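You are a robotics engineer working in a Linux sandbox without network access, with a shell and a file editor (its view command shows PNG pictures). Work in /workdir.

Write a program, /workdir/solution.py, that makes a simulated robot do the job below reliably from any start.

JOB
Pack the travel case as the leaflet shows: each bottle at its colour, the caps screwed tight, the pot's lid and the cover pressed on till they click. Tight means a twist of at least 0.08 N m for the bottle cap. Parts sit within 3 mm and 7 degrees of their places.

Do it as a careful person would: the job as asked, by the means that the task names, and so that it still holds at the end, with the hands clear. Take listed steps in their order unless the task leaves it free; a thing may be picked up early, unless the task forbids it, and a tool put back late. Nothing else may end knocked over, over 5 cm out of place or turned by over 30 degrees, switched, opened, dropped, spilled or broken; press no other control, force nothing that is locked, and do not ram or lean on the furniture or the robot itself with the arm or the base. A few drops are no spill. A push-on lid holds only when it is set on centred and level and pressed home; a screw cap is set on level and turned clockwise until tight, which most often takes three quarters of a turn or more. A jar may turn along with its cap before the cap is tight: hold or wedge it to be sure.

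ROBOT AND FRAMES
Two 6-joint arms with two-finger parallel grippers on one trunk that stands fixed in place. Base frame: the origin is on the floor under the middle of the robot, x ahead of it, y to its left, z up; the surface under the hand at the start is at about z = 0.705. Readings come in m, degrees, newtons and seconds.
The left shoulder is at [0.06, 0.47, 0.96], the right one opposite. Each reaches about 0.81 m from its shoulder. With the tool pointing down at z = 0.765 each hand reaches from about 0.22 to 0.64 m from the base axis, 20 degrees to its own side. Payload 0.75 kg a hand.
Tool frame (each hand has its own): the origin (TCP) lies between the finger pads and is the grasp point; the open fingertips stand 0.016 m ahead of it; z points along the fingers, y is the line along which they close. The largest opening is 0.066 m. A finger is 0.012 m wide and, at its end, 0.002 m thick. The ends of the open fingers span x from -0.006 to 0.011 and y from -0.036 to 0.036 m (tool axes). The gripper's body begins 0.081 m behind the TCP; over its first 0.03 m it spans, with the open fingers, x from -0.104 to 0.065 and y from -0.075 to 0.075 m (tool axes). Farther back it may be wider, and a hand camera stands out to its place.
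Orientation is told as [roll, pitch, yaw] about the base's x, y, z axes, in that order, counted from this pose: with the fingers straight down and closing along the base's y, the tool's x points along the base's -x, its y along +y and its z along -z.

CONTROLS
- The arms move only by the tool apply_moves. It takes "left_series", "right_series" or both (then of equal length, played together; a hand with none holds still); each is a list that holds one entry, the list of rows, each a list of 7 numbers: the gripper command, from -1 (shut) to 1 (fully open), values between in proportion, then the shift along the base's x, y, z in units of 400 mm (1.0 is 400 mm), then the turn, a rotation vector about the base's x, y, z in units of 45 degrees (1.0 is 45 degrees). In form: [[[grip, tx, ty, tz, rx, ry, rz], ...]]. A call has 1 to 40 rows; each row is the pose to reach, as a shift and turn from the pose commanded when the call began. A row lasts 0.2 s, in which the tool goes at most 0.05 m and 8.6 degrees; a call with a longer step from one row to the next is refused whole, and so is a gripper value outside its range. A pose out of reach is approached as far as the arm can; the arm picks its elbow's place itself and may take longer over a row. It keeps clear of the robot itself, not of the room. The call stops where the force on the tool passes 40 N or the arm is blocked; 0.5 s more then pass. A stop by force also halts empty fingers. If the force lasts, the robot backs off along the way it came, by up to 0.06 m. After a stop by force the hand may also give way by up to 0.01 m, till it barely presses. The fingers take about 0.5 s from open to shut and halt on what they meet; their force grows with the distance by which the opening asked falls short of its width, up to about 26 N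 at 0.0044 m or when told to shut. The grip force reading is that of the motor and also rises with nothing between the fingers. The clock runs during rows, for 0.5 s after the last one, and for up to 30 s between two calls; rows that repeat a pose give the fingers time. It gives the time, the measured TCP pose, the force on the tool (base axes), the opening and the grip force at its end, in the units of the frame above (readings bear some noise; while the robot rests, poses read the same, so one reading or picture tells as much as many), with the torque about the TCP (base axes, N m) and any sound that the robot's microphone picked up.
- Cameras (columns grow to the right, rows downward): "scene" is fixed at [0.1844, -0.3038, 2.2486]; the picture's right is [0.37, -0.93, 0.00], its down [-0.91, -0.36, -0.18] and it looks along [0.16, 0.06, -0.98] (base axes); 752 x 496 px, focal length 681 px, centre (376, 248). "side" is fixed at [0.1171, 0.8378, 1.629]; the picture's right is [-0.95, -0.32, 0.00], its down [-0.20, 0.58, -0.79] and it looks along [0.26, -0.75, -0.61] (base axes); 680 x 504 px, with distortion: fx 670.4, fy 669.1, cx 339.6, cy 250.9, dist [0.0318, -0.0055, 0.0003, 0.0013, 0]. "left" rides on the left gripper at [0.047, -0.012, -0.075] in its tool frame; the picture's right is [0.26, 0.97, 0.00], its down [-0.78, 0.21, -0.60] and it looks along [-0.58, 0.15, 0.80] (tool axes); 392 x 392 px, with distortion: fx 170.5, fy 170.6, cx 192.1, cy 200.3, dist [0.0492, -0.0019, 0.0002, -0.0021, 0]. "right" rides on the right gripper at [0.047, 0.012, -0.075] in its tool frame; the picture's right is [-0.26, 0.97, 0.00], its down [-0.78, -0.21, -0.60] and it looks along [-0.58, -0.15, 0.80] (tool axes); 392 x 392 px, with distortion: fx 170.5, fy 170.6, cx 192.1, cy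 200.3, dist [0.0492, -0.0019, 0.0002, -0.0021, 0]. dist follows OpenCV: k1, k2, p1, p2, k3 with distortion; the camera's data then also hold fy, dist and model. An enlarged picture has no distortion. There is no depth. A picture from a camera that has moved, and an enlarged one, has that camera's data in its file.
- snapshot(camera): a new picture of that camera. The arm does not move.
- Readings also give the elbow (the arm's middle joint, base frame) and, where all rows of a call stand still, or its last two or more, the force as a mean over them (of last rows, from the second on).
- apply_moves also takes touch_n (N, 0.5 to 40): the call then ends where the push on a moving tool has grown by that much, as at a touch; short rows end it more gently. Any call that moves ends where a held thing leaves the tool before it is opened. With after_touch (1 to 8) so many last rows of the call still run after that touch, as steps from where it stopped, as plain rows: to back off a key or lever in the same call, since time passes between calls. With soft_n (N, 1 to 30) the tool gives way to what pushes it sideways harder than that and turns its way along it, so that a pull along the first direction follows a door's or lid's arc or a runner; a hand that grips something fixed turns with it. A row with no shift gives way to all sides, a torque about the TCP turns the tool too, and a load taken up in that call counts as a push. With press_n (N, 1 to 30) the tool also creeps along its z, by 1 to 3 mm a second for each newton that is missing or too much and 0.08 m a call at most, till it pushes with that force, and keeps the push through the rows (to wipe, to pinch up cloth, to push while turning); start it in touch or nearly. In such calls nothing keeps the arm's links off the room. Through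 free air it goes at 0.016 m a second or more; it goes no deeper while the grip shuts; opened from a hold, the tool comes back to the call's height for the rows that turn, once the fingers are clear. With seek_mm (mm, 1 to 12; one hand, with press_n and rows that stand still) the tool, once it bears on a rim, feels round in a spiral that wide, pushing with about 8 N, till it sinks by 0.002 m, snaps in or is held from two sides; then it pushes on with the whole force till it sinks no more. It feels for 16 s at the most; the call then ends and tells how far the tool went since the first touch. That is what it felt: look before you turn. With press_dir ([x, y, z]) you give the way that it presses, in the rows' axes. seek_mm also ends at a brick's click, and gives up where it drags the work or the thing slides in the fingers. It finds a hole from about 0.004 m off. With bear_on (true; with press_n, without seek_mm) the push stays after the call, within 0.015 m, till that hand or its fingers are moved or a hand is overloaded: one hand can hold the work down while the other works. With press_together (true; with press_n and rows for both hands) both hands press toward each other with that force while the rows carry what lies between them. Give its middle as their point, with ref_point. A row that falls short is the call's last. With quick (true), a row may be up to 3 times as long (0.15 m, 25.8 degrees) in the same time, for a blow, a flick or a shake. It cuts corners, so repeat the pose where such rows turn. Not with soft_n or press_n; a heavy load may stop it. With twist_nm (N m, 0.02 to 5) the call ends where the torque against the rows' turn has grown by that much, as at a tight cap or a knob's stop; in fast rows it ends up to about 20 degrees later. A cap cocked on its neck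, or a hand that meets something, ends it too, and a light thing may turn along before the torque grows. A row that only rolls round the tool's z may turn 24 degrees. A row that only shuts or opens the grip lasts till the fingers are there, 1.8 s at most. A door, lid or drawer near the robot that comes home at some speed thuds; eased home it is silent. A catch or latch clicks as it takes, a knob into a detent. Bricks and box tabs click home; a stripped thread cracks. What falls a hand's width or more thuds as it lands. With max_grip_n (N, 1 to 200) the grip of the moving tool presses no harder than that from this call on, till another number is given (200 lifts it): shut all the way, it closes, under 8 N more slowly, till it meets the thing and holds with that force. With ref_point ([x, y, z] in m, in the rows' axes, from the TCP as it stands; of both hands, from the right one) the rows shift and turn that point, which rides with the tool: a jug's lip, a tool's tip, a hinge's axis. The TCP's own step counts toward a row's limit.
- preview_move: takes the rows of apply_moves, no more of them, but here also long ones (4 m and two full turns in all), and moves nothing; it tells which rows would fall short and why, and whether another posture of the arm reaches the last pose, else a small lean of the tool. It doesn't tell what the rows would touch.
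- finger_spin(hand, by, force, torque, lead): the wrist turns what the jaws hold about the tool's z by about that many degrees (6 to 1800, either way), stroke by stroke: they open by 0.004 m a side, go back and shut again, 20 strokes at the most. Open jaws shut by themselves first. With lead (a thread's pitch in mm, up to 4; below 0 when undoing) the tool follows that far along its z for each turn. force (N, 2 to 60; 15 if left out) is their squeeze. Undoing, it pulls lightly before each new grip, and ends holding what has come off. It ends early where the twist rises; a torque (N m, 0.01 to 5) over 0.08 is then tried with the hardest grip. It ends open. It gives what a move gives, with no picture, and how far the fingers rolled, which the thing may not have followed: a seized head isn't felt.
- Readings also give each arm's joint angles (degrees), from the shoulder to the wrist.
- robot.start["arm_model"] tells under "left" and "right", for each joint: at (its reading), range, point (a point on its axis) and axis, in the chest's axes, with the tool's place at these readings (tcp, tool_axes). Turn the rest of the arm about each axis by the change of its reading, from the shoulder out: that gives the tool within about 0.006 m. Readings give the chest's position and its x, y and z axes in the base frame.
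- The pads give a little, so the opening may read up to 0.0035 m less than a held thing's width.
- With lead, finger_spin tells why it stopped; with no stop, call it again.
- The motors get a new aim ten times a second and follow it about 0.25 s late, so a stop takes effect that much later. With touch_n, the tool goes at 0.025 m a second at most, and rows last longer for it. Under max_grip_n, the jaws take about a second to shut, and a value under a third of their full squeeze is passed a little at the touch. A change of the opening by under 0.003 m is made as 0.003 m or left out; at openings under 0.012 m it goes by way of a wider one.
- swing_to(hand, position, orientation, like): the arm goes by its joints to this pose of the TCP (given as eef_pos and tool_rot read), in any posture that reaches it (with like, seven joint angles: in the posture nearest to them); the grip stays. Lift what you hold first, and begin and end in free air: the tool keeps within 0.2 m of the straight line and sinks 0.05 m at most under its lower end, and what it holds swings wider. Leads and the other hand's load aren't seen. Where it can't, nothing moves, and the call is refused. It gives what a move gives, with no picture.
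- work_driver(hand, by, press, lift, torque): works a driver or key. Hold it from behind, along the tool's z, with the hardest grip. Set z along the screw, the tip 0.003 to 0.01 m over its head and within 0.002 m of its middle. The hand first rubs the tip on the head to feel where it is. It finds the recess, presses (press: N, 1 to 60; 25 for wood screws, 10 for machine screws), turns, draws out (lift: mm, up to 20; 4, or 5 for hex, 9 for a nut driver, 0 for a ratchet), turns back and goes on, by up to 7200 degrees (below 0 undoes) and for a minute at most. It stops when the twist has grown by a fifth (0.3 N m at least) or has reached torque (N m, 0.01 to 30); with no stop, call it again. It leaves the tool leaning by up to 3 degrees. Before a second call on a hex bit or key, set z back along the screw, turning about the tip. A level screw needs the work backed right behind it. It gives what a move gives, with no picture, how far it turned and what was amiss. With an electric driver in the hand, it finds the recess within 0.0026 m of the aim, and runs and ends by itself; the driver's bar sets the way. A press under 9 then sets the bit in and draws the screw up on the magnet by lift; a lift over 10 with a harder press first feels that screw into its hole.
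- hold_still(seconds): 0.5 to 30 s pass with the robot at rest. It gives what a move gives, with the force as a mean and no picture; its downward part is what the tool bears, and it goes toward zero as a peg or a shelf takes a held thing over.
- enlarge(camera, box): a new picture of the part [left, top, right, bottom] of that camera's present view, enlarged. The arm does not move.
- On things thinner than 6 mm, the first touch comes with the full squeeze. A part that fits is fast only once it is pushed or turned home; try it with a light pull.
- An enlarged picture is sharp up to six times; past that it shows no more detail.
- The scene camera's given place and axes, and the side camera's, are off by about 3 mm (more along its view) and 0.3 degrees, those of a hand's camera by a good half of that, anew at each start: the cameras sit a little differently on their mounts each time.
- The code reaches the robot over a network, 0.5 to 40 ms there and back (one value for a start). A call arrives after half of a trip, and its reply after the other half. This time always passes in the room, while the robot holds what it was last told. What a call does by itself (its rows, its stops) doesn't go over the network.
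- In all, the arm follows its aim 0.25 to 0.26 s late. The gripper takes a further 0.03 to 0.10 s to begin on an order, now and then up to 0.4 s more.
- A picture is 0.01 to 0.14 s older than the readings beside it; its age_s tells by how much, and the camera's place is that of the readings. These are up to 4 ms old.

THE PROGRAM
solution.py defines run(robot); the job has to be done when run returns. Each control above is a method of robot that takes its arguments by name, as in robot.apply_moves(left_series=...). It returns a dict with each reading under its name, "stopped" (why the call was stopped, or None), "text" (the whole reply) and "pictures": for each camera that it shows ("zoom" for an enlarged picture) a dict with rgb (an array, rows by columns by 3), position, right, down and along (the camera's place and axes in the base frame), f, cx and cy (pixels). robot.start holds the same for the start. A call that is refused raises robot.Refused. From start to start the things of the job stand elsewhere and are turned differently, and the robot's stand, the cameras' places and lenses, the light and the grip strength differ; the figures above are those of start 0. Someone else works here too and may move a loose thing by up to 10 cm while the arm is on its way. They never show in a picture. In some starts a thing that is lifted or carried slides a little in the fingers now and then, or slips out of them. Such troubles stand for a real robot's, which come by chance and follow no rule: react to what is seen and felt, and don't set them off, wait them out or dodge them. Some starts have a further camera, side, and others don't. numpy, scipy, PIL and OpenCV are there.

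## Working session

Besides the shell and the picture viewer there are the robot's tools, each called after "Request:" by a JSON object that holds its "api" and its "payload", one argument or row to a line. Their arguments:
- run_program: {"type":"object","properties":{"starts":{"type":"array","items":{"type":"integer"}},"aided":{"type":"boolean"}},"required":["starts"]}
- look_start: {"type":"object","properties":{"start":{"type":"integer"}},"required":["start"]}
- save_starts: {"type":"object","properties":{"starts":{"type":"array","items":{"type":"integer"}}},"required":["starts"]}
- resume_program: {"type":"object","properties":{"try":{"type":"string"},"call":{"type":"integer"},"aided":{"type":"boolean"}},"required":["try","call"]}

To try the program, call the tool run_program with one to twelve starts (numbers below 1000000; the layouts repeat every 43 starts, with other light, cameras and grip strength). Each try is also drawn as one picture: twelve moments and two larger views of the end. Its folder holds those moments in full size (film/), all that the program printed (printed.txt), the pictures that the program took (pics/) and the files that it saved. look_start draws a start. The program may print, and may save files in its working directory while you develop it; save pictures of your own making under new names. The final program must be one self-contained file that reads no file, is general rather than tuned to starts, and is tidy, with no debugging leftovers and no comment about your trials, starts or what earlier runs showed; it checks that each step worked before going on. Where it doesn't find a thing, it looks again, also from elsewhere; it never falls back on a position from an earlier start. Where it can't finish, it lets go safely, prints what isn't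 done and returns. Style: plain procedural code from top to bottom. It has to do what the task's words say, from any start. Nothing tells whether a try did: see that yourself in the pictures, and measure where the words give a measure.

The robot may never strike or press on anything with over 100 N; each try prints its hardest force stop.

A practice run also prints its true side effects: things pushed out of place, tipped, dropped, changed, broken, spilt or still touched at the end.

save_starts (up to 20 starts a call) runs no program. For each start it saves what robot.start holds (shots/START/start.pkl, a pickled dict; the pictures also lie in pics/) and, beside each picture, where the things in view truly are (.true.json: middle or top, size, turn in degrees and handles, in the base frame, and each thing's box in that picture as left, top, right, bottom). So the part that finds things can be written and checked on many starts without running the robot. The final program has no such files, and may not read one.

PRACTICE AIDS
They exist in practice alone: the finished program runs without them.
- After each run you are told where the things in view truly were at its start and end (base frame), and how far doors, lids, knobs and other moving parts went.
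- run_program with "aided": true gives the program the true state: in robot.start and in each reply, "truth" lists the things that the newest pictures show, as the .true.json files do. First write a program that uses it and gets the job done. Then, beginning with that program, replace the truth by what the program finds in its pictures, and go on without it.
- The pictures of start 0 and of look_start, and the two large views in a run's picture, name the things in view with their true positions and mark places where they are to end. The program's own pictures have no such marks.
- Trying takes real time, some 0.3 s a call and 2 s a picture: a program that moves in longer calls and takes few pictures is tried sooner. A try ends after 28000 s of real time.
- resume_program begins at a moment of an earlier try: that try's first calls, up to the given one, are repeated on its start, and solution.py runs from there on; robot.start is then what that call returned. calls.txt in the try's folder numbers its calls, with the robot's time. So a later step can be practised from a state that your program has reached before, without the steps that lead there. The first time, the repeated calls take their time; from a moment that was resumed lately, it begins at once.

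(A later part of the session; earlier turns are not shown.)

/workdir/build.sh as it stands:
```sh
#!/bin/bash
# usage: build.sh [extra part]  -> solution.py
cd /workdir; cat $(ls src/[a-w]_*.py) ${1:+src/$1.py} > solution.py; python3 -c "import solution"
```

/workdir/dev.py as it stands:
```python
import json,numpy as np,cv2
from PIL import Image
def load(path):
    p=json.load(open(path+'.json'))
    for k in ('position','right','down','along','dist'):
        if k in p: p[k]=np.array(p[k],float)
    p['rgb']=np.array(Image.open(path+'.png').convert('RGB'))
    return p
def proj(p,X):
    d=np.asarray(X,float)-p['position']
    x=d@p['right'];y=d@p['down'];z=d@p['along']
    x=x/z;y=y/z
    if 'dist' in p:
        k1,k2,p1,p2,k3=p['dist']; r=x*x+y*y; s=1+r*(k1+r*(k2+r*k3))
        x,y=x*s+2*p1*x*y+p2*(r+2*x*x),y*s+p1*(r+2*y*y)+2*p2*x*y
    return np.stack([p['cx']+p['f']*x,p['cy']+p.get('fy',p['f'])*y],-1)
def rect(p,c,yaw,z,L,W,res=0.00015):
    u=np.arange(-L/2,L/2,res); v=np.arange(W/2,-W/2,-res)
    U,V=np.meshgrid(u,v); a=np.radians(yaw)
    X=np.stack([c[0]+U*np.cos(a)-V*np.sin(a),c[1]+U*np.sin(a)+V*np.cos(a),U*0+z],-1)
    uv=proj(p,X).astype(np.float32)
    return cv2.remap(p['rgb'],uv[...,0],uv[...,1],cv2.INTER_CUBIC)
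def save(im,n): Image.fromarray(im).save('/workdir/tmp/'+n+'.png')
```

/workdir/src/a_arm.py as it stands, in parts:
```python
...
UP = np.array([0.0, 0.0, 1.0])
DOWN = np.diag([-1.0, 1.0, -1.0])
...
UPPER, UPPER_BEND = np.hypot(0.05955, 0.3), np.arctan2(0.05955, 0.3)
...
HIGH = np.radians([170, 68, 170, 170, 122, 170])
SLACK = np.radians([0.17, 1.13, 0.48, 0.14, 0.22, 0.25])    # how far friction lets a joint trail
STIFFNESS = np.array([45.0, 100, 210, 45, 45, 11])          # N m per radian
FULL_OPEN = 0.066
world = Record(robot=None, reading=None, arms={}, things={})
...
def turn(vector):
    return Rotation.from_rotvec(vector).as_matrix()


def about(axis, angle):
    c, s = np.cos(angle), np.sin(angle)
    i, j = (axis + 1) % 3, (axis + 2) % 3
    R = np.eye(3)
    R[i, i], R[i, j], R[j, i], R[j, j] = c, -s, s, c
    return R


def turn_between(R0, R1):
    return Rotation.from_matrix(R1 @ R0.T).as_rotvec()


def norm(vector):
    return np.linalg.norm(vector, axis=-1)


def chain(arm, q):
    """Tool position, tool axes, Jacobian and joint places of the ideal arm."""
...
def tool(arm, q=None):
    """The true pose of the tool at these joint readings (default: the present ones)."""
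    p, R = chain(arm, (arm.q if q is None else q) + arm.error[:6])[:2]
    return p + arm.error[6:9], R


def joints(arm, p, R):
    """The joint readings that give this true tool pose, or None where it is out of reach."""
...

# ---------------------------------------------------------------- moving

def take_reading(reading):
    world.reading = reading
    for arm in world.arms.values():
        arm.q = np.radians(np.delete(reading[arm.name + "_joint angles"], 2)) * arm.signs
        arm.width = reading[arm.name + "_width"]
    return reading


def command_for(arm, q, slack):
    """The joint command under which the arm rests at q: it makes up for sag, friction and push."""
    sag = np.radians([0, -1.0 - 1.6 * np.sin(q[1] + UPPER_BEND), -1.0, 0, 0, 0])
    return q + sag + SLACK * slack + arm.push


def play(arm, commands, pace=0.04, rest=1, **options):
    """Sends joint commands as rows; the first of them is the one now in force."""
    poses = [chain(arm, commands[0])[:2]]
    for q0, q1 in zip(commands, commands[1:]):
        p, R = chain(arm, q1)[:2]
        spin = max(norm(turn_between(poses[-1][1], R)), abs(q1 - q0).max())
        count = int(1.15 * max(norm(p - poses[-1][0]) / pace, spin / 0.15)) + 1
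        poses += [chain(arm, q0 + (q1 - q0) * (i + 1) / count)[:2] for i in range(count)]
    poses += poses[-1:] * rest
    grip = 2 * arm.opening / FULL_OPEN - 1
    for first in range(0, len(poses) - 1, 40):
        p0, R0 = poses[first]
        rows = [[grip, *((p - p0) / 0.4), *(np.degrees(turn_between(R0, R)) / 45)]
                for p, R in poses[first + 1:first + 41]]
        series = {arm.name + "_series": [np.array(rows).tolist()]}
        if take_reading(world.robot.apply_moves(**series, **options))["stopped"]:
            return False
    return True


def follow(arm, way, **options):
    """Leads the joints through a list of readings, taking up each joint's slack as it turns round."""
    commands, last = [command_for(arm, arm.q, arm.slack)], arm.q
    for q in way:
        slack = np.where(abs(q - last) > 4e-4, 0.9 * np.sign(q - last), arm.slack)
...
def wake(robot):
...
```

Request:
{"api": "run_program", "payload": {
  "starts": [5],
  "aided": true
}}

```text
start 5: the program ran to its end; ended at 46 s after 52 calls; force stops 0; side effects: none; picture: runs/010_start5/film.png
truly, at the start (base frame, m): travel case middle [0.409, 0.054, 0.726], turned -92.0 degrees; pink travel bottle middle [0.472, 0.282, 0.75], turned -65.0 degrees; yellow travel bottle middle [0.509, 0.203, 0.75], turned 26.0 degrees; green travel bottle middle [0.364, 0.224, 0.75], turned 73.0 degrees; travel cream pot middle [0.268, 0.024, 0.729], turned -130.0 degrees; guest soap middle [0.346, -0.175, 0.739], turned -120.0 degrees; bottle cap middle [0.273, 0.078, 0.72], turned 1.0 degrees; bottle cap middle [0.298, 0.202, 0.72], turned 61.0 degrees; bottle cap middle [0.273, 0.26, 0.72], turned 27.0 degrees; pot lid middle [0.267, -0.145, 0.717], turned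 42.0 degrees; clear case cover middle [0.517, -0.085, 0.759], turned -92.0 degrees; travel kit board middle [0.404, 0.055, 0.708], turned -92.0 degrees; travel case leaflet middle [0.392, -0.458, 0.838], turned -110.0 degrees
truly, at the end (base frame, m): travel case middle [0.409, 0.054, 0.726], turned -92.0 degrees; pink travel bottle middle [0.472, 0.282, 0.75], turned -65.0 degrees; yellow travel bottle middle [0.509, 0.203, 0.75], turned 26.0 degrees; green travel bottle middle [0.364, 0.224, 0.75], turned 73.0 degrees; travel cream pot middle [0.268, 0.024, 0.729], turned -130.0 degrees; guest soap middle [0.346, -0.175, 0.739], turned -120.0 degrees; bottle cap middle [0.273, 0.078, 0.72], turned 1.0 degrees; bottle cap middle [0.298, 0.202, 0.72], turned 61.0 degrees; bottle cap middle [0.273, 0.26, 0.72], turned 27.0 degrees; pot lid middle [0.267, -0.145, 0.717], turned 42.0 degrees; clear case cover middle [0.517, -0.085, 0.759], turned -92.0 degrees; travel kit board middle [0.404, 0.055, 0.708], turned -92.0 degrees; cotton wipe middle [0.69, -0.183, 0.707], its own corners [[0.649, -0.233, 0.706], [0.714, -0.24, 0.708], [0.73, -0.133, 0.706], [0.665, -0.126, 0.707]], 100% lying open; travel case leaflet middle [0.392, -0.458, 0.838], turned -110.0 degrees
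```

```bash
cd /workdir && python3 - <<'E'
import pickle,glob,numpy as np
np.set_printoptions(precision=1,suppress=True,linewidth=200,floatmode='fixed',sign=' ')
log=pickle.load(open(sorted(glob.glob('runs/*'))[-1]+'/data.pkl','rb'))
p0=np.array([0.42,0.1,0.9])
for t,r in log: print('%-8s'%t,r['time_s'],(np.array(r['left_eef_pos'])-p0)*1000,np.array(r['left_tool_rot']),np.delete(r['left_joint angles'],2),np.array(r['left_wrist_force']))
E
```

```text
swing    1.3 [-1.2  4.0 -6.6] [ 0.8  0.7 -0.1] [ 45.6  36.2  68.0   0.0  76.8  45.4] [-8.2  8.5 -1.7]
zero     2.1 [-1.4  3.3 -7.0] [ 0.8  0.7 -0.1] [ 45.7  36.3  67.9   0.0  76.8  45.5] [-6.6  7.5 -0.7]
zero     2.8 [-1.4  3.2 -7.0] [ 0.8  0.7 -0.1] [ 45.7  36.3  67.9   0.0  76.8  45.5] [-6.7  7.6 -0.4]
zero     3.5 [-1.3  3.1 -6.9] [ 0.8  0.7 -0.1] [ 45.7  36.4  67.8   0.0  76.8  45.5] [-6.3  6.8 -0.4]
zero     4.2 [-1.3  2.9 -6.9] [ 0.7  0.7 -0.1] [ 45.7  36.4  67.8   0.0  76.9  45.5] [-6.1  5.5 -1.1]
zero     5.0 [-1.3  2.9 -6.9] [ 0.7  0.6 -0.1] [ 45.7  36.4  67.8   0.0  76.9  45.5] [-7.2  7.1  0.0]
z-.5     5.7 [-1.3  2.8 -6.9] [ 0.7  0.6 -0.1] [ 45.7  36.4  67.8   0.0  76.9  45.5] [-6.1  5.4  0.4]
z-.5     6.4 [-1.6  2.6 -7.1] [ 0.7  0.6 -0.1] [ 45.7  36.4  67.7   0.0  76.9  45.5] [-3.9  5.1  0.4]
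z-.5     7.1 [-1.5  2.8 -8.4] [ 0.8  0.7 -0.1] [ 45.7  36.6  67.7   0.0  76.9  45.5] [-6.0  5.6 -0.3]
z-.5     7.8 [-1.4  2.7 -8.4] [ 0.8  0.7 -0.1] [ 45.7  36.6  67.7   0.0  76.9  45.5] [-6.5  6.7 -0.2]
z-.5     8.6 [-1.4  2.6 -8.4] [ 0.8  0.7 -0.1] [ 45.7  36.6  67.7   0.0  76.9  45.5] [-4.5  4.9  0.3]
z-.5     9.3 [-1.1  2.0 -8.5] [ 0.7  0.6 -0.1] [ 45.7  36.6  67.7   0.0  76.7  45.6] [ 0.1  0.6  2.6]
z-.5     10.0 [-1.0  1.9 -8.7] [ 0.7  0.6 -0.1] [ 45.7  36.6  67.7   0.0  76.7  45.6] [ 1.6  0.4  2.8]
z-.5     10.7 [-1.1  1.9 -8.8] [ 0.7  0.6 -0.1] [ 45.7  36.6  67.7   0.0  76.6  45.6] [ 1.0  0.0  3.3]
z-.5     11.5 [-1.2  2.0 -9.0] [ 0.7  0.6 -0.1] [ 45.7  36.6  67.7   0.0  76.6  45.6] [-0.1  0.5  2.7]
z-.5     12.2 [-1.2  1.9 -9.2] [ 0.7  0.6 -0.1] [ 45.7  36.6  67.8   0.0  76.6  45.6] [ 1.6 -0.9  2.8]
zero5    13.7 [-1.3  1.9 -9.5] [ 0.7  0.6 -0.1] [ 45.7  36.7  67.8   0.0  76.6  45.6] [-2.6  3.1  2.4]
zero5    15.2 [-1.2  1.8 -9.7] [ 0.7  0.6 -0.1] [ 45.7  36.7  67.8   0.0  76.5  45.6] [-2.3  3.1  1.5]
zero5    16.8 [-1.2  1.8 -9.9] [ 0.7  0.7 -0.1] [ 45.7  36.7  67.8   0.0  76.5  45.6] [-2.7  3.4  1.1]
zero5    18.3 [ -1.2   1.8 -10.1] [ 0.8  0.7 -0.1] [ 45.7  36.8  67.8   0.0  76.5  45.6] [-3.6  3.6  1.6]
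z-2      19.0 [ -0.8   1.4 -10.4] [ 0.6  0.5 -0.1] [ 45.7  36.8  67.8   0.0  76.3  45.6] [ 0.8  0.3  2.6]
z-2      19.7 [ -0.2   1.1 -11.6] [ 0.5  0.5 -0.1] [ 45.7  36.9  67.8   0.0  76.0  45.6] [ 1.2 -1.5  3.4]
z-2      20.5 [ -0.6   1.3 -13.8] [ 0.5  0.4 -0.1] [ 45.7  36.9  68.2   0.0  75.5  45.6] [ 2.0 -1.6  3.9]
z-2      21.2 [ -0.7   1.5 -17.0] [ 0.6  0.5 -0.1] [ 45.8  37.1  68.5   0.0  75.2  45.6] [-1.1  2.0  2.6]
z-2      21.9 [ -0.4   1.1 -17.9] [ 0.5  0.5 -0.1] [ 45.8  37.2  68.5   0.0  75.1  45.6] [ 1.6 -1.2  3.1]
z-2      22.6 [ -0.5   1.1 -19.0] [ 0.5  0.4 -0.1] [ 45.8  37.2  68.7   0.0  74.8  45.6] [ 1.4 -1.8  3.6]
z-2      23.4 [ -0.6   1.3 -21.3] [ 0.5  0.4 -0.1] [ 45.8  37.4  68.9   0.0  74.5  45.6] [ 1.8 -1.7  3.9]
z-2      24.1 [ -0.9   1.4 -24.3] [ 0.5  0.5 -0.1] [ 45.8  37.5  69.3   0.0  74.0  45.6] [ 2.6 -2.2  3.6]
x+.5     24.8 [ -1.2   1.5 -25.1] [ 0.6  0.5 -0.1] [ 45.8  37.5  69.4   0.0  73.9  45.6] [-2.2  2.3  1.2]
x+.5     25.5 [ -1.2   1.6 -25.3] [ 0.6  0.5 -0.1] [ 45.7  37.5  69.4   0.0  73.9  45.6] [-2.9  2.0  1.8]
x+.5     26.2 [ -1.1   1.9 -26.8] [ 0.7  0.6 -0.1] [ 45.7  37.7  69.4   0.0  73.9  45.6] [-3.5  3.3  1.3]
x+.5     27.0 [ -1.0   2.0 -26.9] [ 0.7  0.6 -0.1] [ 45.7  37.7  69.4   0.0  73.9  45.6] [-4.3  4.4  1.4]
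x+.5     27.7 [ -1.0   2.0 -27.0] [ 0.7  0.6 -0.1] [ 45.7  37.7  69.4   0.0  73.9  45.6] [-3.0  3.4  1.4]
x+.5     28.4 [ -0.5   1.6 -28.0] [ 0.7  0.7 -0.1] [ 45.7  37.9  69.2   0.0  73.9  45.6] [-8.4  8.2 -0.6]
x+.5     29.1 [  0.2   2.0 -28.2] [ 0.7  0.7  0.0] [ 45.6  38.0  69.0   0.0  74.0  45.6] [-9.6  9.6 -0.8]
x+.5     29.9 [  0.9   2.5 -28.3] [ 0.7  0.7  0.0] [ 45.5  38.1  69.0   0.0  74.0  45.5] [-6.3  6.4  0.5]
x+.5     30.6 [  1.0   2.5 -28.3] [ 0.7  0.7  0.0] [ 45.5  38.1  68.9   0.0  74.0  45.5] [-7.4  6.2  0.6]
x+.5     31.3 [  1.8   1.6 -28.5] [ 0.8  0.7  0.0] [ 45.5  38.4  68.5   0.0  74.2  45.5] [-9.4  8.6 -0.6]
x+.5 r4  32.8 [  1.9   1.5 -28.5] [ 0.7  0.7  0.0] [ 45.5  38.4  68.4   0.0  74.2  45.5] [-6.5  5.6 -0.3]
x+.5 r4  34.4 [  2.8   1.3 -28.4] [ 0.7  0.7  0.0] [ 45.5  38.5  68.2   0.0  74.3  45.4] [-9.0  8.7 -1.1]
x+.5 r4  35.9 [  3.0   1.3 -28.3] [ 0.7  0.7  0.0] [ 45.5  38.5  68.1   0.0  74.3  45.4] [-7.1  6.1 -0.3]
x+.5 r4  37.4 [  3.7   1.9 -28.4] [ 0.7  0.7  0.0] [ 45.3  38.6  68.1   0.0  74.4  45.3] [-8.8  9.0  0.2]
x+.5 r4  38.9 [  4.6   1.4 -28.2] [ 0.7  0.7  0.0] [ 45.3  38.7  67.8   0.0  74.5  45.3] [-9.0  7.4 -0.8]
x+.5 r4  40.5 [  4.6   1.6 -28.1] [ 0.8  0.7  0.0] [ 45.3  38.8  67.7   0.0  74.6  45.3] [-8.4  7.3 -1.3]
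rz.2     41.2 [  4.7   1.5 -28.0] [ 0.8  0.7  0.0] [ 45.3  38.8  67.7   0.0  74.6  45.3] [-7.9  7.4 -1.1]
rz.2     41.9 [  4.8   1.5 -28.0] [ 0.8  0.7  0.0] [ 45.3  38.8  67.7   0.0  74.7  45.3] [-8.3  7.2 -0.9]
rz.2     42.6 [  4.9   1.5 -28.0] [ 0.6  0.9  0.2] [ 45.2  38.8  67.6   0.2  74.7  45.3] [-3.5  2.9  1.1]
rz.2     43.4 [  5.3   2.2 -28.1] [ 0.8  0.7  0.6] [ 45.2  38.8  67.6   0.0  74.7  45.8] [-4.7  4.3  0.5]
rz.2     44.1 [  5.4   2.2 -28.2] [ 0.8  0.7  0.6] [ 45.2  38.8  67.6   0.0  74.7  45.8] [-4.2  4.5  0.0]
rz.2     44.9 [  5.0   1.8 -28.3] [ 0.6  0.9  0.8] [ 45.2  38.8  67.6   0.2  74.6  45.9] [-3.0  2.9  0.5]
rz.2     45.6 [  5.6   2.3 -28.3] [ 0.8  0.7  1.1] [ 45.2  38.8  67.6   0.0  74.6  46.3] [-0.5 -0.5  1.0]
rz.2     46.4 [  5.1   1.9 -28.5] [ 0.7  0.8  1.2] [ 45.2  38.8  67.6   0.2  74.6  46.3] [-0.5 -1.2  3.1]
```

```bash
cd /workdir && cat > src/x_exp3.py <<'E'
import pickle
def run(robot):
    wake(robot); log=[]
    def note(): return {k:v for k,v in world.reading.items() if k not in('pictures','truth')}
    a=world.arms['left']; p=np.array([0.42,0.1,0.90])
    take_reading(robot.swing_to(hand='left',position=list(p),orientation=[0,0,0])); log.append(('swing',note()))
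    c=joints(a,p,DOWN)
    def step(tag,d,dither,n):
        nonlocal c
        for k in range(n):
            c1=c+np.radians(d); play(a,[c,c1+np.radians(dither),c1],rest=0); c=c1; log.append((tag,note()))
    step('down',[0,0.6,0.5,0,0,0],[0]*6,2)
    step('q5+ d6',[0,0,0,0,0.08,0],[0,0,0,0,0,3],10)
    step('q5- d6',[0,0,0,0,-0.08,0],[0,0,0,0,0,3],10)
    step('q4+ d2',[0,0,0,0.08,0,0],[0,-0.6,0,0,0,0],9)
    step('q4- d2',[0,0,0,-0.08,0,0],[0,-0.6,0,0,0,0],9)
    step('q1+ d2',[0.04,0,0,0,0,0],[0,-0.6,0,0,0,0],9)
    step('q3+ d2',[0,0,0.1,0,0,0],[0,-0.6,0,0,0,0],9)
    pickle.dump(log,open('data.pkl','wb'))
E
./build.sh x_exp3; cat > an10.py <<'E'
import pickle,glob,numpy as np
np.set_printoptions(precision=1,suppress=True,linewidth=200,floatmode='fixed',sign=' ')
log=pickle.load(open(sorted(glob.glob('runs/*'))[-1]+'/data.pkl','rb'))
p0=np.array([0.42,0.1,0.9]); c=np.cos(np.radians(45.8)); s=-np.sin(np.radians(45.8)); M=np.array([[c,s,0],[-s,c,0],[0,0,1]])
for t,r in log: print('%-7s'%t,M@(np.array(r['left_eef_pos'])-p0)*1000,np.delete(r['left_joint angles'],2),(M@np.array(r['left_wrist_force'])).round().astype(int))
E
```

```text
(no output)
```

Request:
{"api": "run_program", "payload": {
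  "starts": [5],
  "aided": true
}}

```text
start 5: the program ran to its end; ended at 56 s after 59 calls; force stops 0; side effects: none; picture: runs/011_start5/film.png
truly, at the start (base frame, m): travel case middle [0.409, 0.054, 0.726], turned -92.0 degrees; pink travel bottle middle [0.472, 0.282, 0.75], turned -65.0 degrees; yellow travel bottle middle [0.509, 0.203, 0.75], turned 26.0 degrees; green travel bottle middle [0.364, 0.224, 0.75], turned 73.0 degrees; travel cream pot middle [0.268, 0.024, 0.729], turned -130.0 degrees; guest soap middle [0.346, -0.175, 0.739], turned -120.0 degrees; bottle cap middle [0.273, 0.078, 0.72], turned 1.0 degrees; bottle cap middle [0.298, 0.202, 0.72], turned 61.0 degrees; bottle cap middle [0.273, 0.26, 0.72], turned 27.0 degrees; pot lid middle [0.267, -0.145, 0.717], turned 42.0 degrees; clear case cover middle [0.517, -0.085, 0.759], turned -92.0 degrees; travel kit board middle [0.404, 0.055, 0.708], turned -92.0 degrees; travel case leaflet middle [0.392, -0.458, 0.838], turned -110.0 degrees
truly, at the end (base frame, m): travel case middle [0.409, 0.054, 0.726], turned -92.0 degrees; pink travel bottle middle [0.472, 0.282, 0.75], turned -65.0 degrees; yellow travel bottle middle [0.509, 0.203, 0.75], turned 26.0 degrees; green travel bottle middle [0.364, 0.224, 0.75], turned 73.0 degrees; travel cream pot middle [0.268, 0.024, 0.729], turned -130.0 degrees; guest soap middle [0.346, -0.175, 0.739], turned -120.0 degrees; bottle cap middle [0.273, 0.078, 0.72], turned 1.0 degrees; bottle cap middle [0.298, 0.202, 0.72], turned 61.0 degrees; bottle cap middle [0.273, 0.26, 0.72], turned 27.0 degrees; pot lid middle [0.267, -0.145, 0.717], turned 42.0 degrees; clear case cover middle [0.517, -0.085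, 0.759], turned -92.0 degrees; travel kit board middle [0.404, 0.055, 0.708], turned -92.0 degrees; cotton wipe middle [0.69, -0.183, 0.707], its own corners [[0.649, -0.233, 0.706], [0.714, -0.24, 0.708], [0.73, -0.133, 0.706], [0.665, -0.126, 0.707]], 100% lying open; travel case leaflet middle [0.392, -0.458, 0.838], turned -110.0 degrees
```

```bash
cd /workdir && python3 an10.py
```

```text
swing   [-3.7  1.9 -6.6] [ 45.6  36.2  68.0   0.0  76.8  45.4] [-12   0  -2]
down    [ -4.0   1.4 -11.2] [ 45.7  36.8  67.9   0.0  76.8  45.5] [ 1  1  4]
down    [ -5.9   1.0 -18.4] [ 45.7  37.5  68.2   0.0  76.8  45.5] [ 1  0  3]
q5+ d6  [ -7.9   1.3 -21.8] [ 45.7  37.8  68.3   0.0  77.1  45.5] [ 3  0  2]
q5+ d6  [ -8.2   1.3 -22.3] [ 45.7  37.8  68.4   0.0  77.1  45.6] [-4 -1  0]
q5+ d6  [ -8.5   0.7 -22.5] [ 45.7  37.8  68.4   0.0  77.1  45.4] [-2  0  1]
q5+ d6  [ -8.8   0.7 -22.9] [ 45.7  37.8  68.4   0.0  77.1  45.3] [-1  0  1]
q5+ d6  [ -8.8   0.7 -23.0] [ 45.7  37.8  68.4   0.0  77.1  45.3] [-1  0  1]
q5+ d6  [ -9.1   0.6 -23.3] [ 45.7  37.8  68.5   0.0  77.1  45.3] [ 3  0  1]
q5+ d6  [ -9.3   0.4 -23.4] [ 45.8  37.9  68.5   0.0  77.1  45.4] [-3  0  0]
q5+ d6  [ -9.8   0.3 -23.5] [ 45.8  37.9  68.5   0.0  77.2  45.4] [ 4  1  2]
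q5+ d6  [-10.0   0.2 -23.7] [ 45.8  37.9  68.5   0.0  77.2  45.5] [ 4  0  1]
q5+ d6  [-12.1   0.0 -23.7] [ 45.8  37.9  68.5   0.0  77.8  45.4] [-7  0  0]
q5- d6  [-11.2   0.3 -24.0] [ 45.8  37.9  68.5   0.0  77.6  45.5] [-2  0  0]
q5- d6  [-11.5   0.1 -23.9] [ 45.8  37.9  68.5   0.0  77.7  45.5] [-1  0  2]
q5- d6  [-10.8   0.5 -24.0] [ 45.8  37.9  68.5   0.0  77.5  45.6] [-9  1  0]
q5- d6  [-10.5   0.3 -23.8] [ 45.8  37.9  68.5   0.0  77.4  45.6] [-3  1  1]
q5- d6  [-10.0   0.4 -24.0] [45.8 37.9 68.5 -0.1 77.3 45.5] [-3  0  1]
q5- d6  [ -9.8   0.4 -24.1] [ 45.8  37.9  68.5   0.0  77.2  45.7] [-4  1  0]
q5- d6  [ -9.3   0.1 -24.4] [ 45.8  37.9  68.5   0.0  77.0  45.4] [ 5  0  2]
q5- d6  [ -9.6   0.0 -24.6] [ 45.8  37.9  68.6   0.0  77.1  45.7] [-8  1 -1]
q5- d6  [ -8.8  -0.3 -25.0] [ 45.8  37.9  68.6   0.0  76.8  45.3] [ 6  0  2]
q5- d6  [ -9.0  -0.2 -25.1] [ 45.8  38.0  68.6   0.0  76.8  45.6] [-5  0  0]
q4+ d2  [ -9.1  -0.2 -25.0] [ 45.8  38.0  68.6   0.0  76.9  45.7] [ 2  0  1]
q4+ d2  [ -9.1  -0.2 -25.1] [ 45.8  38.0  68.6   0.0  76.9  45.7] [ 4 -1  2]
q4+ d2  [ -9.3  -0.1 -26.0] [ 45.8  38.0  68.8   0.0  76.7  45.7] [ 7  0  1]
q4+ d2  [ -9.4   0.9 -25.8] [45.8 38.0 68.8 -0.2 76.7 45.6] [ 5  0  1]
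q4+ d2  [ -9.4   1.4 -25.8] [45.8 38.0 68.8 -0.3 76.7 45.6] [ 6  0  2]
q4+ d2  [ -9.4   1.6 -26.0] [45.8 38.0 68.8 -0.4 76.7 45.6] [-1 -1  0]
q4+ d2  [ -9.9   1.7 -25.9] [45.7 38.0 68.8 -0.4 76.8 45.6] [ 1 -1  1]
q4+ d2  [ -9.7   2.1 -26.1] [45.7 38.0 68.8 -0.5 76.7 45.6] [ 7  0  2]
q4+ d2  [ -9.6   2.1 -26.2] [45.8 38.0 68.9 -0.6 76.6 45.7] [ 6  1  2]
q4- d2  [-10.4   2.1 -25.9] [45.8 38.0 68.9 -0.6 76.9 45.7] [ 0  0  2]
q4- d2  [-10.4   2.0 -26.8] [45.8 38.0 69.0 -0.6 76.7 45.7] [ 8  0  2]
q4- d2  [-10.4   1.5 -27.1] [45.8 38.0 69.1 -0.4 76.6 45.7] [ 0  0  0]
q4- d2  [-10.7   1.6 -28.2] [45.8 38.0 69.3 -0.4 76.4 45.7] [-4  1 -2]
q4- d2  [-10.1   0.6 -26.0] [45.8 38.0 68.8 -0.2 76.8 45.7] [-10   1  -1]
q4- d2  [ -9.4   0.6 -24.6] [45.8 38.0 68.5 -0.2 77.1 45.7] [-3  0  1]
q4- d2  [ -9.0   0.4 -24.7] [45.8 38.0 68.5 -0.1 76.9 45.7] [ 2  1  2]
q4- d2  [ -8.9   0.4 -25.3] [45.8 38.0 68.6 -0.1 76.7 45.7] [ 6 -1  2]
q4- d2  [ -9.6   0.5 -25.8] [45.8 38.0 68.7 -0.1 76.7 45.7] [ 7  1  2]
q1+ d2  [ -9.3   0.4 -25.6] [45.8 38.0 68.7 -0.1 76.7 45.7] [ 5  0  2]
q1+ d2  [ -9.6   0.4 -25.5] [45.8 38.0 68.7 -0.1 76.9 45.7] [ 0  0  1]
q1+ d2  [ -9.5   0.6 -25.3] [45.8 38.0 68.7 -0.1 76.9 45.7] [ 4  0  1]
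q1+ d2  [ -9.1   0.6 -25.4] [45.8 38.0 68.7 -0.1 76.8 45.7] [ 5 -1  2]
q1+ d2  [ -9.3   0.6 -25.0] [45.8 38.0 68.6 -0.1 76.9 45.7] [ 0  0  0]
q1+ d2  [ -9.3   0.9 -25.1] [ 45.7  38.0  68.6   0.0  76.9  45.8] [-5  0  0]
q1+ d2  [ -8.9   1.0 -25.1] [ 45.7  38.0  68.6   0.0  76.9  45.8] [ 3  0  1]
q1+ d2  [ -8.9   1.9 -25.0] [ 45.6  38.0  68.5   0.0  76.9  45.8] [ 2  0  1]
q1+ d2  [ -8.4   2.1 -24.6] [ 45.6  38.0  68.4   0.0  76.9  45.8] [ 6  0  2]
q3+ d2  [-10.4   2.4 -27.4] [ 45.5  38.0  69.0   0.1  76.6  45.7] [-2  1 -1]
q3+ d2  [-10.6   2.5 -27.0] [ 45.4  38.0  69.0   0.2  76.8  45.6] [ 5  0  2]
q3+ d2  [-10.4   2.6 -27.1] [ 45.4  38.0  69.0   0.2  76.7  45.6] [ 4 -1  2]
q3+ d2  [-10.4   3.5 -27.2] [ 45.4  38.0  69.0   0.0  76.8  45.6] [-9  0 -1]
q3+ d2  [-10.4   2.9 -26.8] [ 45.4  38.0  68.9   0.2  76.9  45.6] [-2  0  1]
q3+ d2  [-10.5   3.7 -26.8] [ 45.4  38.0  68.9   0.0  76.9  45.6] [ 4  0  2]
q3+ d2  [-10.7   3.7 -27.0] [45.4 38.0 68.9 -0.1 77.0 45.6] [-2 -1  1]
q3+ d2  [-11.8   2.8 -28.3] [ 45.4  38.0  69.1   0.2  76.8  45.5] [ 4  1  2]
q3+ d2  [-12.6   3.6 -29.1] [ 45.4  38.0  69.3   0.0  76.8  45.5] [ 5  0  2]
```

```bash
cd /workdir && python3 - <<'E'
s=open('src/a_arm.py').read()
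i=s.index('# ---------------------------------------------------------------- moving')
s=s[:i].replace("[0.17, 1.13, 0.48, 0.14, 0.22, 0.25]","[0.12, 1.0, 0.25, 0.05, 0.05, 0.1]")+'''# ---------------------------------------------------------------- moving

def take_reading(reading):
    """Keeps a reply; the coarse joint angles are sharpened with the finer tool position."""
    world.reading = reading
    for arm in world.arms.values():
        q = np.radians(np.delete(reading[arm.name + "_joint angles"], 2)) * arm.signs
        p, _, J, _ = chain(arm, q)
        J = J[:3]
        arm.q = q + J.T @ np.linalg.solve(J @ J.T + 0.004 * np.eye(3), reading[arm.name + "_eef_pos"] - p)
        arm.width = reading[arm.name + "_width"]
    return reading


def command_for(arm, q):
    """The joint command under which the arm rests at q: it makes up for sag, friction and push."""
    sag = np.radians([0, -0.9 - 0.9 * np.sin(q[1] + UPPER_BEND), -0.45, 0, 0, 0])
    return q + sag + SLACK * arm.slack + arm.trim + arm.push


def play(arm, commands, pace=0.04, rest=0, **options):
    """Sends joint commands as rows. False if the robot stopped them."""
    poses = [chain(arm, arm.command)[:2]]
    for q0, q1 in zip([arm.command] + commands, commands):
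        p, R = chain(arm, q1)[:2]
        spin = max(norm(turn_between(poses[-1][1], R)), abs(q1 - q0).max())
        count = int(1.15 * max(norm(p - poses[-1][0]) / pace, spin / 0.15)) + 1
        poses += [chain(arm, q0 + (q1 - q0) * (i + 1) / count)[:2] for i in range(count)]
    poses += poses[-1:] * rest
    arm.command = commands[-1]
    grip = 2 * arm.opening / FULL_OPEN - 1
    for first in range(0, len(poses) - 1, 40):
        p0, R0 = poses[first]
        rows = [[grip, *((p - p0) / 0.4), *(np.degrees(turn_between(R0, R)) / 45)]
                for p, R in poses[first + 1:first + 41]]
        series = {arm.name + "_series": [np.array(rows).tolist()]}
        if take_reading(world.robot.apply_moves(**series, **options))["stopped"]:
            lose_track(arm)
            return False
    return True


def lose_track(arm):
    """After the robot has changed the command by itself, takes it to be where the arm rests."""
    arm.slack, arm.trim, arm.push = np.zeros((3, 6))
    arm.goal, arm.command, arm.tracked = arm.q, command_for(arm, arm.q), False


def regain_track(arm):
    """In free air, sets the command to a known pose close by."""
    if not arm.tracked:
        p, R = chain(arm, arm.command)[:2]
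        take_reading(world.robot.swing_to(
            hand=arm.name, position=p.tolist(), like=list(world.reading[arm.name + "_joint angles"]),
            orientation=Rotation.from_matrix(R @ DOWN).as_euler("xyz", degrees=True).tolist()))
        arm.trim, arm.tracked = np.zeros(6), True


def follow(arm, way, **options):
    """Leads the joints through a list of readings, taking up each joint's slack as it turns round."""
    commands = []
    for q in way:
        before = arm.slack
        arm.slack = np.where(abs(q - arm.goal) > 5e-4, np.sign(q - arm.goal), before)
        if not commands and arm.slack[1] != before[1]:
            commands.append(command_for(arm, arm.goal))
        arm.goal = q
        commands.append(command_for(arm, q))
    return play(arm, commands, **options)


def miss(arm):
    """By how much the tool misses its goal: shift and turn."""
    (p, R), (p1, R1) = tool(arm), tool(arm, arm.goal)
    return np.r_[p1 - p, turn_between(R, R1)]


def settle(arm, across=0.0006, height=0.0015, tilt=0.012, ahead=0.0):
    """Corrects the arm, by the wrist where that will do, till the point `ahead` of the TCP is at its goal."""
    for _ in range(10):
        error, (_, R, J, _) = miss(arm), chain(arm, arm.q)
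        error[:3] += np.cross(error[3:], ahead * R[:, 2])
        J[:3] += np.cross(J[3:].T, ahead * R[:, 2]).T
        if norm(error[:2]) < across and abs(error[2]) < height and norm(error[3:]) < tilt:
            return True
        weight = 1 / np.array([across, across, height, tilt, tilt, tilt])
        J, error = J * weight[:, None], error * weight
        step = np.linalg.solve(J.T @ J + np.diag([150.0, 300, 100, 50, 50, 50]) ** 2, J.T @ error)
        wanted = abs(step) > np.radians([0.05, 0.08, 0.12, 0.1, 0.1, 0.2])
        arm.slack = np.where(wanted, np.sign(step), arm.slack)
        arm.trim = arm.trim + 0.85 * step
        play(arm, [command_for(arm, arm.goal)])
    return False


def set_opening(arm, opening, **options):
    arm.opening = float(np.clip(opening, 0, FULL_OPEN))
    play(arm, [arm.command], rest=3, **options)


def set_push(arm, force, seconds=1.0):
    """Loads the soft joints so that a tool in touch pushes with this force and keeps its tilt."""
    arm.push = chain(arm, arm.q)[2][:3].T @ force / STIFFNESS
    return play(arm, list(np.linspace(arm.command, command_for(arm, arm.goal), int(seconds / 0.2) + 1)[1:]))


def wake(robot):
    world.robot, world.things = robot, {}
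    world.arms = {name: Record(name=name, side=side, shoulder=np.array([0.06, 0.47 * side, 0.96]),
                               signs=np.array([-side, 1, 1, -side, 1, -side]), error=np.zeros(12),
                               opening=FULL_OPEN, held=None)
                  for name, side in (("left", 1), ("right", -1))}
    take_reading(robot.start)
    for arm in world.arms.values():
        lose_track(arm)

'''
open('src/a_arm.py','w').write(s)
E
cat > src/x_exp1.py <<'E'
import pickle
def run(robot):
    wake(robot); rng=np.random.default_rng(2); log=[]; data=[]
    L,Rr=world.arms['left'],world.arms['right']
    def note(): return {k:v for k,v in world.reading.items() if k not in('pictures','truth')}
    global play
    play0=play
    def play(arm,commands,**kw):
        q0=arm.q; c0=arm.command; r=play0(arm,commands,**kw); log.append((arm.name,len(commands),q0,c0,arm.q,arm.command,arm.goal,miss(arm),arm.slack)); return r
    park={'left':np.array([0.33,0.5,1.08]),'right':np.array([0.27,-0.45,1.13])}
    for a in (L,Rr): regain_track(a); follow(a,[joints(a,np.array([0.33,a.side*0.22,1.1]),DOWN),joints(a,park[a.name],DOWN)])
    B=np.array([t for t in robot.start['truth'] if 'board' in t['name']][0]['centre'])
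    for a in (L,Rr):
        follow(a,[joints(a,np.array([0.33,a.side*0.22,1.1]),DOWN)])
        k=0
        while k<8:
            p=np.array([rng.uniform(0.28,0.52),B[1]+a.side*rng.uniform(-0.02,0.22 if a.side>0 else 0.12),rng.uniform(0.86,0.88)])
            yaw=np.radians(rng.uniform(-110,110)-a.side*20)
            R=about(2,yaw)@DOWN; q=joints(a,p+0.05*UP,R)
            if q is None or joints(a,p,R) is None: continue
            k+=1; a.trim=np.zeros(6)
            follow(a,[q]); log.append('big')
            follow(a,line(a,tool(a,a.goal),(p,R))); log.append('down'); settle(a); log.append('settled')
            follow(a,line(a,tool(a,a.goal),(p-0.008*UP,R),0.003)); log.append('step'); settle(a); log.append('settled')
            follow(a,[q])
        follow(a,[joints(a,np.array([0.33,a.side*0.22,1.1]),DOWN),joints(a,park[a.name],DOWN)])
    pickle.dump(log,open('data.pkl','wb'))
E
./build.sh x_exp1; cat > an8.py <<'E'
import pickle,numpy as np,solution as S,sys,glob
np.set_printoptions(precision=2,suppress=True,linewidth=200,floatmode='fixed',sign=' ')
rows=[]
for d in sorted(glob.glob('runs/%s_*'%sys.argv[1])):
    log=pickle.load(open(d+'/data.pkl','rb')); line=''
    for i,e in enumerate(log):
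        if isinstance(e,str):
            if e=='big':
                if len(sys.argv)>2: print(line)
                line='%s q3=%3.0f '%(log[i-1][0][0],np.degrees(log[i-1][4][2]))
            if e in('big','down'): rows.append((e,log[i-1]))
            line+='|'
        else: line+=' %.1f/%.0f'%(np.hypot(*e[7][:2])*1000,e[7][2]*1000)
    if len(sys.argv)>2: print(line)
for kind in('big','down'):
    E=[e for k,e in rows if k==kind]; X=np.degrees([e[5]-e[4] for e in E]); Q=np.array([e[4] for e in E]); Sg=np.array([e[8] for e in E])
    print(kind,'err',np.degrees([e[6]-e[4] for e in E]).mean(0),np.degrees([e[6]-e[4] for e in E]).std(0))
E=[e for k,e in rows]; X=np.degrees([e[5]-e[4] for e in E]); Q=np.array([e[4] for e in E]); Sg=np.array([e[8] for e in E])
for j in range(6):
    A=np.c_[Sg[:,j],np.ones(len(Q)),np.sin(Q[:,1]+0.196)]; c=np.linalg.lstsq(A,X[:,j],rcond=None)[0]; print(j,c,np.std(X[:,j]-A@c))
E
```

```text
(no output)
```

Request:
{"api": "run_program", "payload": {
  "starts": [5,3],
  "aided": true
}}

```text
start 5: the program ran to its end; ended at 191 s after 160 calls; force stops 0; side effects: none; picture: runs/012_start5/film.png
truly, at the start (base frame, m): travel case middle [0.409, 0.054, 0.726], turned -92.0 degrees; pink travel bottle middle [0.472, 0.282, 0.75], turned -65.0 degrees; yellow travel bottle middle [0.509, 0.203, 0.75], turned 26.0 degrees; green travel bottle middle [0.364, 0.224, 0.75], turned 73.0 degrees; travel cream pot middle [0.268, 0.024, 0.729], turned -130.0 degrees; guest soap middle [0.346, -0.175, 0.739], turned -120.0 degrees; bottle cap middle [0.273, 0.078, 0.72], turned 1.0 degrees; bottle cap middle [0.298, 0.202, 0.72], turned 61.0 degrees; bottle cap middle [0.273, 0.26, 0.72], turned 27.0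 degrees; pot lid middle [0.267, -0.145, 0.717], turned 42.0 degrees; clear case cover middle [0.517, -0.085, 0.759], turned -92.0 degrees; travel kit board middle [0.404, 0.055, 0.708], turned -92.0 degrees; travel case leaflet middle [0.392, -0.458, 0.838], turned -110.0 degrees
truly, at the end (base frame, m): travel case middle [0.409, 0.054, 0.726], turned -92.0 degrees; pink travel bottle middle [0.472, 0.282, 0.75], turned -65.0 degrees; yellow travel bottle middle [0.509, 0.203, 0.75], turned 26.0 degrees; green travel bottle middle [0.364, 0.224, 0.75], turned 73.0 degrees; travel cream pot middle [0.268, 0.024, 0.729], turned -130.0 degrees; guest soap middle [0.346, -0.175, 0.739], turned -120.0 degrees; bottle cap middle [0.273, 0.078, 0.72], turned 1.0 degrees; bottle cap middle [0.298, 0.202, 0.72], turned 61.0 degrees; bottle cap middle [0.273, 0.26, 0.72], turned 27.0 degrees; pot lid middle [0.267, -0.145, 0.717], turned 42.0 degrees; clear case cover middle [0.517, -0.085, 0.759], turned -92.0 degrees; travel case leaflet middle [0.392, -0.458, 0.838], turned -110.0 degrees

start 3: the program ran to its end; ended at 178 s after 138 calls; force stops 0; side effects: none; picture: runs/012_start3/film.png
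truly, at the start (base frame, m): travel case middle [0.474, -0.033, 0.726], turned -90.0 degrees; pink travel bottle middle [0.614, 0.223, 0.75], turned 14.0 degrees; yellow travel bottle middle [0.534, 0.083, 0.75], turned -81.0 degrees; green travel bottle middle [0.467, 0.171, 0.75], turned -164.0 degrees; travel cream pot middle [0.315, -0.196, 0.729], turned -140.0 degrees; guest soap middle [0.401, -0.164, 0.739], turned -111.0 degrees; bottle cap middle [0.373, 0.008, 0.72], turned 113.0 degrees; bottle cap middle [0.338, 0.126, 0.72], turned 130.0 degrees; bottle cap middle [0.448, 0.233, 0.718], turned -173.0 degrees; pot lid middle [0.409, -0.275, 0.717], turned -90.0 degrees; clear case cover middle [0.594, -0.097, 0.739], turned -72.0 degrees; travel kit board middle [0.469, -0.033, 0.708], turned -90.0 degrees
truly, at the end (base frame, m): travel case middle [0.474, -0.033, 0.726], turned -90.0 degrees; pink travel bottle middle [0.614, 0.223, 0.75], turned 14.0 degrees; yellow travel bottle middle [0.534, 0.083, 0.75], turned -81.0 degrees; green travel bottle middle [0.467, 0.171, 0.75], turned -164.0 degrees; travel cream pot middle [0.315, -0.196, 0.729], turned -140.0 degrees; guest soap middle [0.401, -0.164, 0.739], turned -111.0 degrees; bottle cap middle [0.373, 0.008, 0.72], turned 113.0 degrees; bottle cap middle [0.338, 0.126, 0.72], turned 130.0 degrees; bottle cap middle [0.448, 0.233, 0.718], turned -173.0 degrees; pot lid middle [0.409, -0.275, 0.717], turned -90.0 degrees; clear case cover middle [0.594, -0.097, 0.739], turned -72.0 degrees; travel case leaflet middle [0.458, -0.548, 0.838], turned -106.0 degrees
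```

```bash
cd /workdir && python3 an8.py 012 v
```

```text
 1.7/-4 1.1/-3 1.7/1 0.6/-2
l q3= 57 | 1.6/-4| 0.3/1| 0.3/-2| 0.2/-0| 1.8/7 1.9/0
l q3= 70 | 1.9/-3| 0.7/-1 0.8/-0 0.3/0| 0.7/-1| 0.9/1 0.9/2 0.5/1| 1.0/3 1.4/-2
l q3= 83 | 1.9/-4| 0.8/-0 0.6/-0| 0.6/-1|| 2.4/5 0.5/-1
l q3= 76 | 2.3/-4| 1.0/-1 0.8/1 1.2/1 0.9/1 0.7/1 0.5/1| 1.0/-2| 0.7/-1 0.2/-0| 2.5/5 0.6/-1
l q3= 29 | 0.3/6| 0.7/-1 0.8/-2 0.2/1| 0.7/-2| 1.3/2 1.3/2 2.0/-4 0.9/1 0.5/2 1.3/1 0.7/-2 0.5/3 0.2/-2 0.5/-3| 0.3/-3 0.6/-0
l q3= 69 | 2.1/-4| 0.4/1| 0.3/-1|| 2.3/5 2.8/-3
l q3= 94 | 2.1/-3| 0.5/-0| 0.5/-1|| 2.0/3 1.1/-2
l q3= 48 | 1.9/-4| 0.3/-0| 0.6/-1|| 2.4/7 0.8/-1 2.5/1 1.7/-2
r q3= 67 | 0.6/-3| 0.7/-2 0.3/-0| 0.5/0|| 0.7/5 1.1/0
r q3= 67 | 0.7/-3| 0.4/-1| 0.1/-1|| 0.8/5 0.7/-3
r q3= 35 | 1.0/2| 1.3/-3 0.6/-0| 0.7/-2| 1.0/0 0.6/2 1.0/-0 1.2/-1 2.0/4 1.5/2 1.5/-3 1.2/-3 0.1/-1| 0.5/4 0.9/1
r q3= 42 | 0.6/-5| 0.7/0 1.1/1 2.1/1 1.3/0 0.4/0| 1.5/-2| 1.1/0 1.2/1 0.5/1| 1.4/4 0.8/-1
r q3= 66 | 0.1/-3| 0.2/-1| 0.3/-1|| 1.3/3 0.7/-3
r q3= 48 | 0.7/-4| 0.3/-1| 0.6/-1| 0.5/-0| 1.8/7 0.3/-1
r q3= 70 | 0.3/-3| 0.6/-1 0.2/1| 0.1/-1|| 0.5/4 0.1/4
r q3= 69 | 0.9/-4| 1.1/-1 0.8/1 0.8/1 0.3/1| 0.2/-2| 0.2/-0| 1.2/6 1.4/-1
 1.8/-3 1.0/-4 1.1/-1 1.3/-2
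l q3= 84 | 0.8/-4| 0.1/-1| 0.4/0|| 0.4/2 0.6/-3
l q3= 89 | 0.8/-3| 0.3/1| 0.5/-1|| 0.8/1 1.2/-3
l q3=100 | 0.7/-3| 0.3/1| 0.4/-1|| 1.3/1 1.1/-0
l q3= 95 | 0.8/-3| 0.5/-0| 0.3/-1|| 0.7/0 0.1/-1
l q3= 61 | 0.8/-4| 1.0/-1 0.5/1| 0.9/-1| 0.6/1| 1.3/6 0.5/-3
l q3= 90 | 1.7/-3| 0.7/-1 0.5/1| 0.8/1| 0.2/2 0.3/2 1.2/1 1.1/1 0.6/0| 1.9/-2 0.7/-3
l q3=109 | 1.5/-2| 0.4/-0| 0.7/-1| 1.6/2 0.7/2 0.5/1| 0.7/-2 0.9/-2
l q3= 79 | 1.0/-5| 0.8/-1 0.2/1| 0.6/0|| 0.7/2 0.3/-1 2.6/1 1.2/-3
r q3= 33 | 1.8/-2| 1.3/0 0.8/1 0.9/1 0.5/0| 1.6/-4| 1.0/0 0.1/2 0.9/-2 1.5/5 0.8/2 0.5/0| 1.8/-2 1.1/-3
r q3= 28 | 1.2/1| 1.9/1 0.3/-1| 1.0/-4| 0.7/-1 0.6/0| 1.9/1 0.4/2
r q3= 38 | 0.7/-2| 0.7/0 0.7/0 0.8/-0 0.2/1| 0.7/-2| 0.7/-0 0.6/2 0.7/-3 0.6/-0| 1.0/5 0.9/-0
r q3= 77 | 1.2/-4| 0.9/-1 1.5/0 1.0/1 0.7/1 1.5/-0 1.9/-0 0.8/-0 1.1/0 0.6/1 0.8/1| 1.5/-2| 1.4/1 1.2/-0 1.8/-1 0.6/1| 0.3/6 0.3/-3
r q3= 37 | 0.1/-5| 0.3/-1| 0.5/-2| 0.5/-0| 0.5/5 0.5/1
r q3= 45 | 1.0/-5| 1.1/-0 1.4/2 1.3/2 1.3/0 1.2/-0 0.3/-0| 0.6/-3| 0.4/-2 0.8/-0 0.8/0 0.7/1 1.5/1 1.2/1 0.9/1 0.5/-0| 0.6/5 1.5/0
r q3= 50 | 1.9/-4| 1.0/-1 1.1/1 0.8/2 0.5/2 0.5/2 0.5/1| 1.6/-4| 2.0/-2 1.0/2 1.0/-0 1.0/-1 0.1/-1| 2.6/6 0.8/-3
r q3= 43 | 0.5/-4| 0.4/-2 0.5/2 0.3/2 0.4/1| 0.5/-3| 0.4/-1| 0.8/7 0.4/-0
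big err [ 0.01  0.16 -0.05 -0.01  0.02  0.01] [ 0.08  0.30  0.40  0.11  0.28  0.24]
down err [ 0.00  0.27  0.14 -0.01 -0.17  0.02] [ 0.07  0.26  0.35  0.11  0.29  0.12]
0 [ 0.11  0.07 -0.08] 0.07426878978979932
1 [ 1.12 -0.78 -0.85] 0.2619149818541243
2 [ 0.41  0.20 -0.96] 0.3202095529609751
3 [-0.03 -0.01 -0.01] 0.08004648188522948
4 [ 0.18 -0.44  0.62] 0.26204766024034415
5 [ 0.18  0.01  0.02] 0.17084098402978035
```

```bash
cd /workdir && sed -i 's/\[0.12, 1.0, 0.25, 0.05, 0.05, 0.1\]/[0.11, 1.1, 0.33, 0.03, 0.1, 0.14]/; s/    sag = np.radians(\[0, -0.9 - 0.9 \* np.sin(q\[1\] + UPPER_BEND), -0.45, 0, 0, 0\])/    sag = np.radians([0, -0.8, 0.2, 0, -0.4, 0] + np.sin(q[1] + UPPER_BEND) * np.array([0, -0.85, -0.95, 0, 0.6, 0]))/' src/a_arm.py
python3 - <<'E'
import pickle,numpy as np,cv2
from dev import save
log,data=pickle.load(open('runs/008_start5/data.pkl','rb'))
Z=[d for d in data if 'zoom' in d[0]]
print([(d[0],d[2][d[0][:-4]+'_width']) for d in Z], {k:v for k,v in Z[0][1].items() if k!='rgb'})
ims=[(255*(d[1]['rgb']/255)**0.6).astype(np.uint8) for d in Z]
save(np.vstack([np.hstack(ims[:4]),np.hstack(ims[4:])]),'a')
E
```

```text
[('leftzoom', 0.066), ('leftzoom', 0.066), ('leftzoom', 0.032), ('leftzoom', 0.0), ('rightzoom', 0.066), ('rightzoom', 0.066), ('rightzoom', 0.032), ('rightzoom', 0.0)] {'position': array([0.3379, 0.2418, 0.9487]), 'right': array([0.99  , 0.1413, 0.0062]), 'down': array([ 0.1095, -0.7934,  0.5987]), 'along': array([ 0.0895, -0.592 , -0.8009]), 'f': 339.8, 'cx': 195.4, 'cy': 158.5, 'age_s': 0.038}
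```

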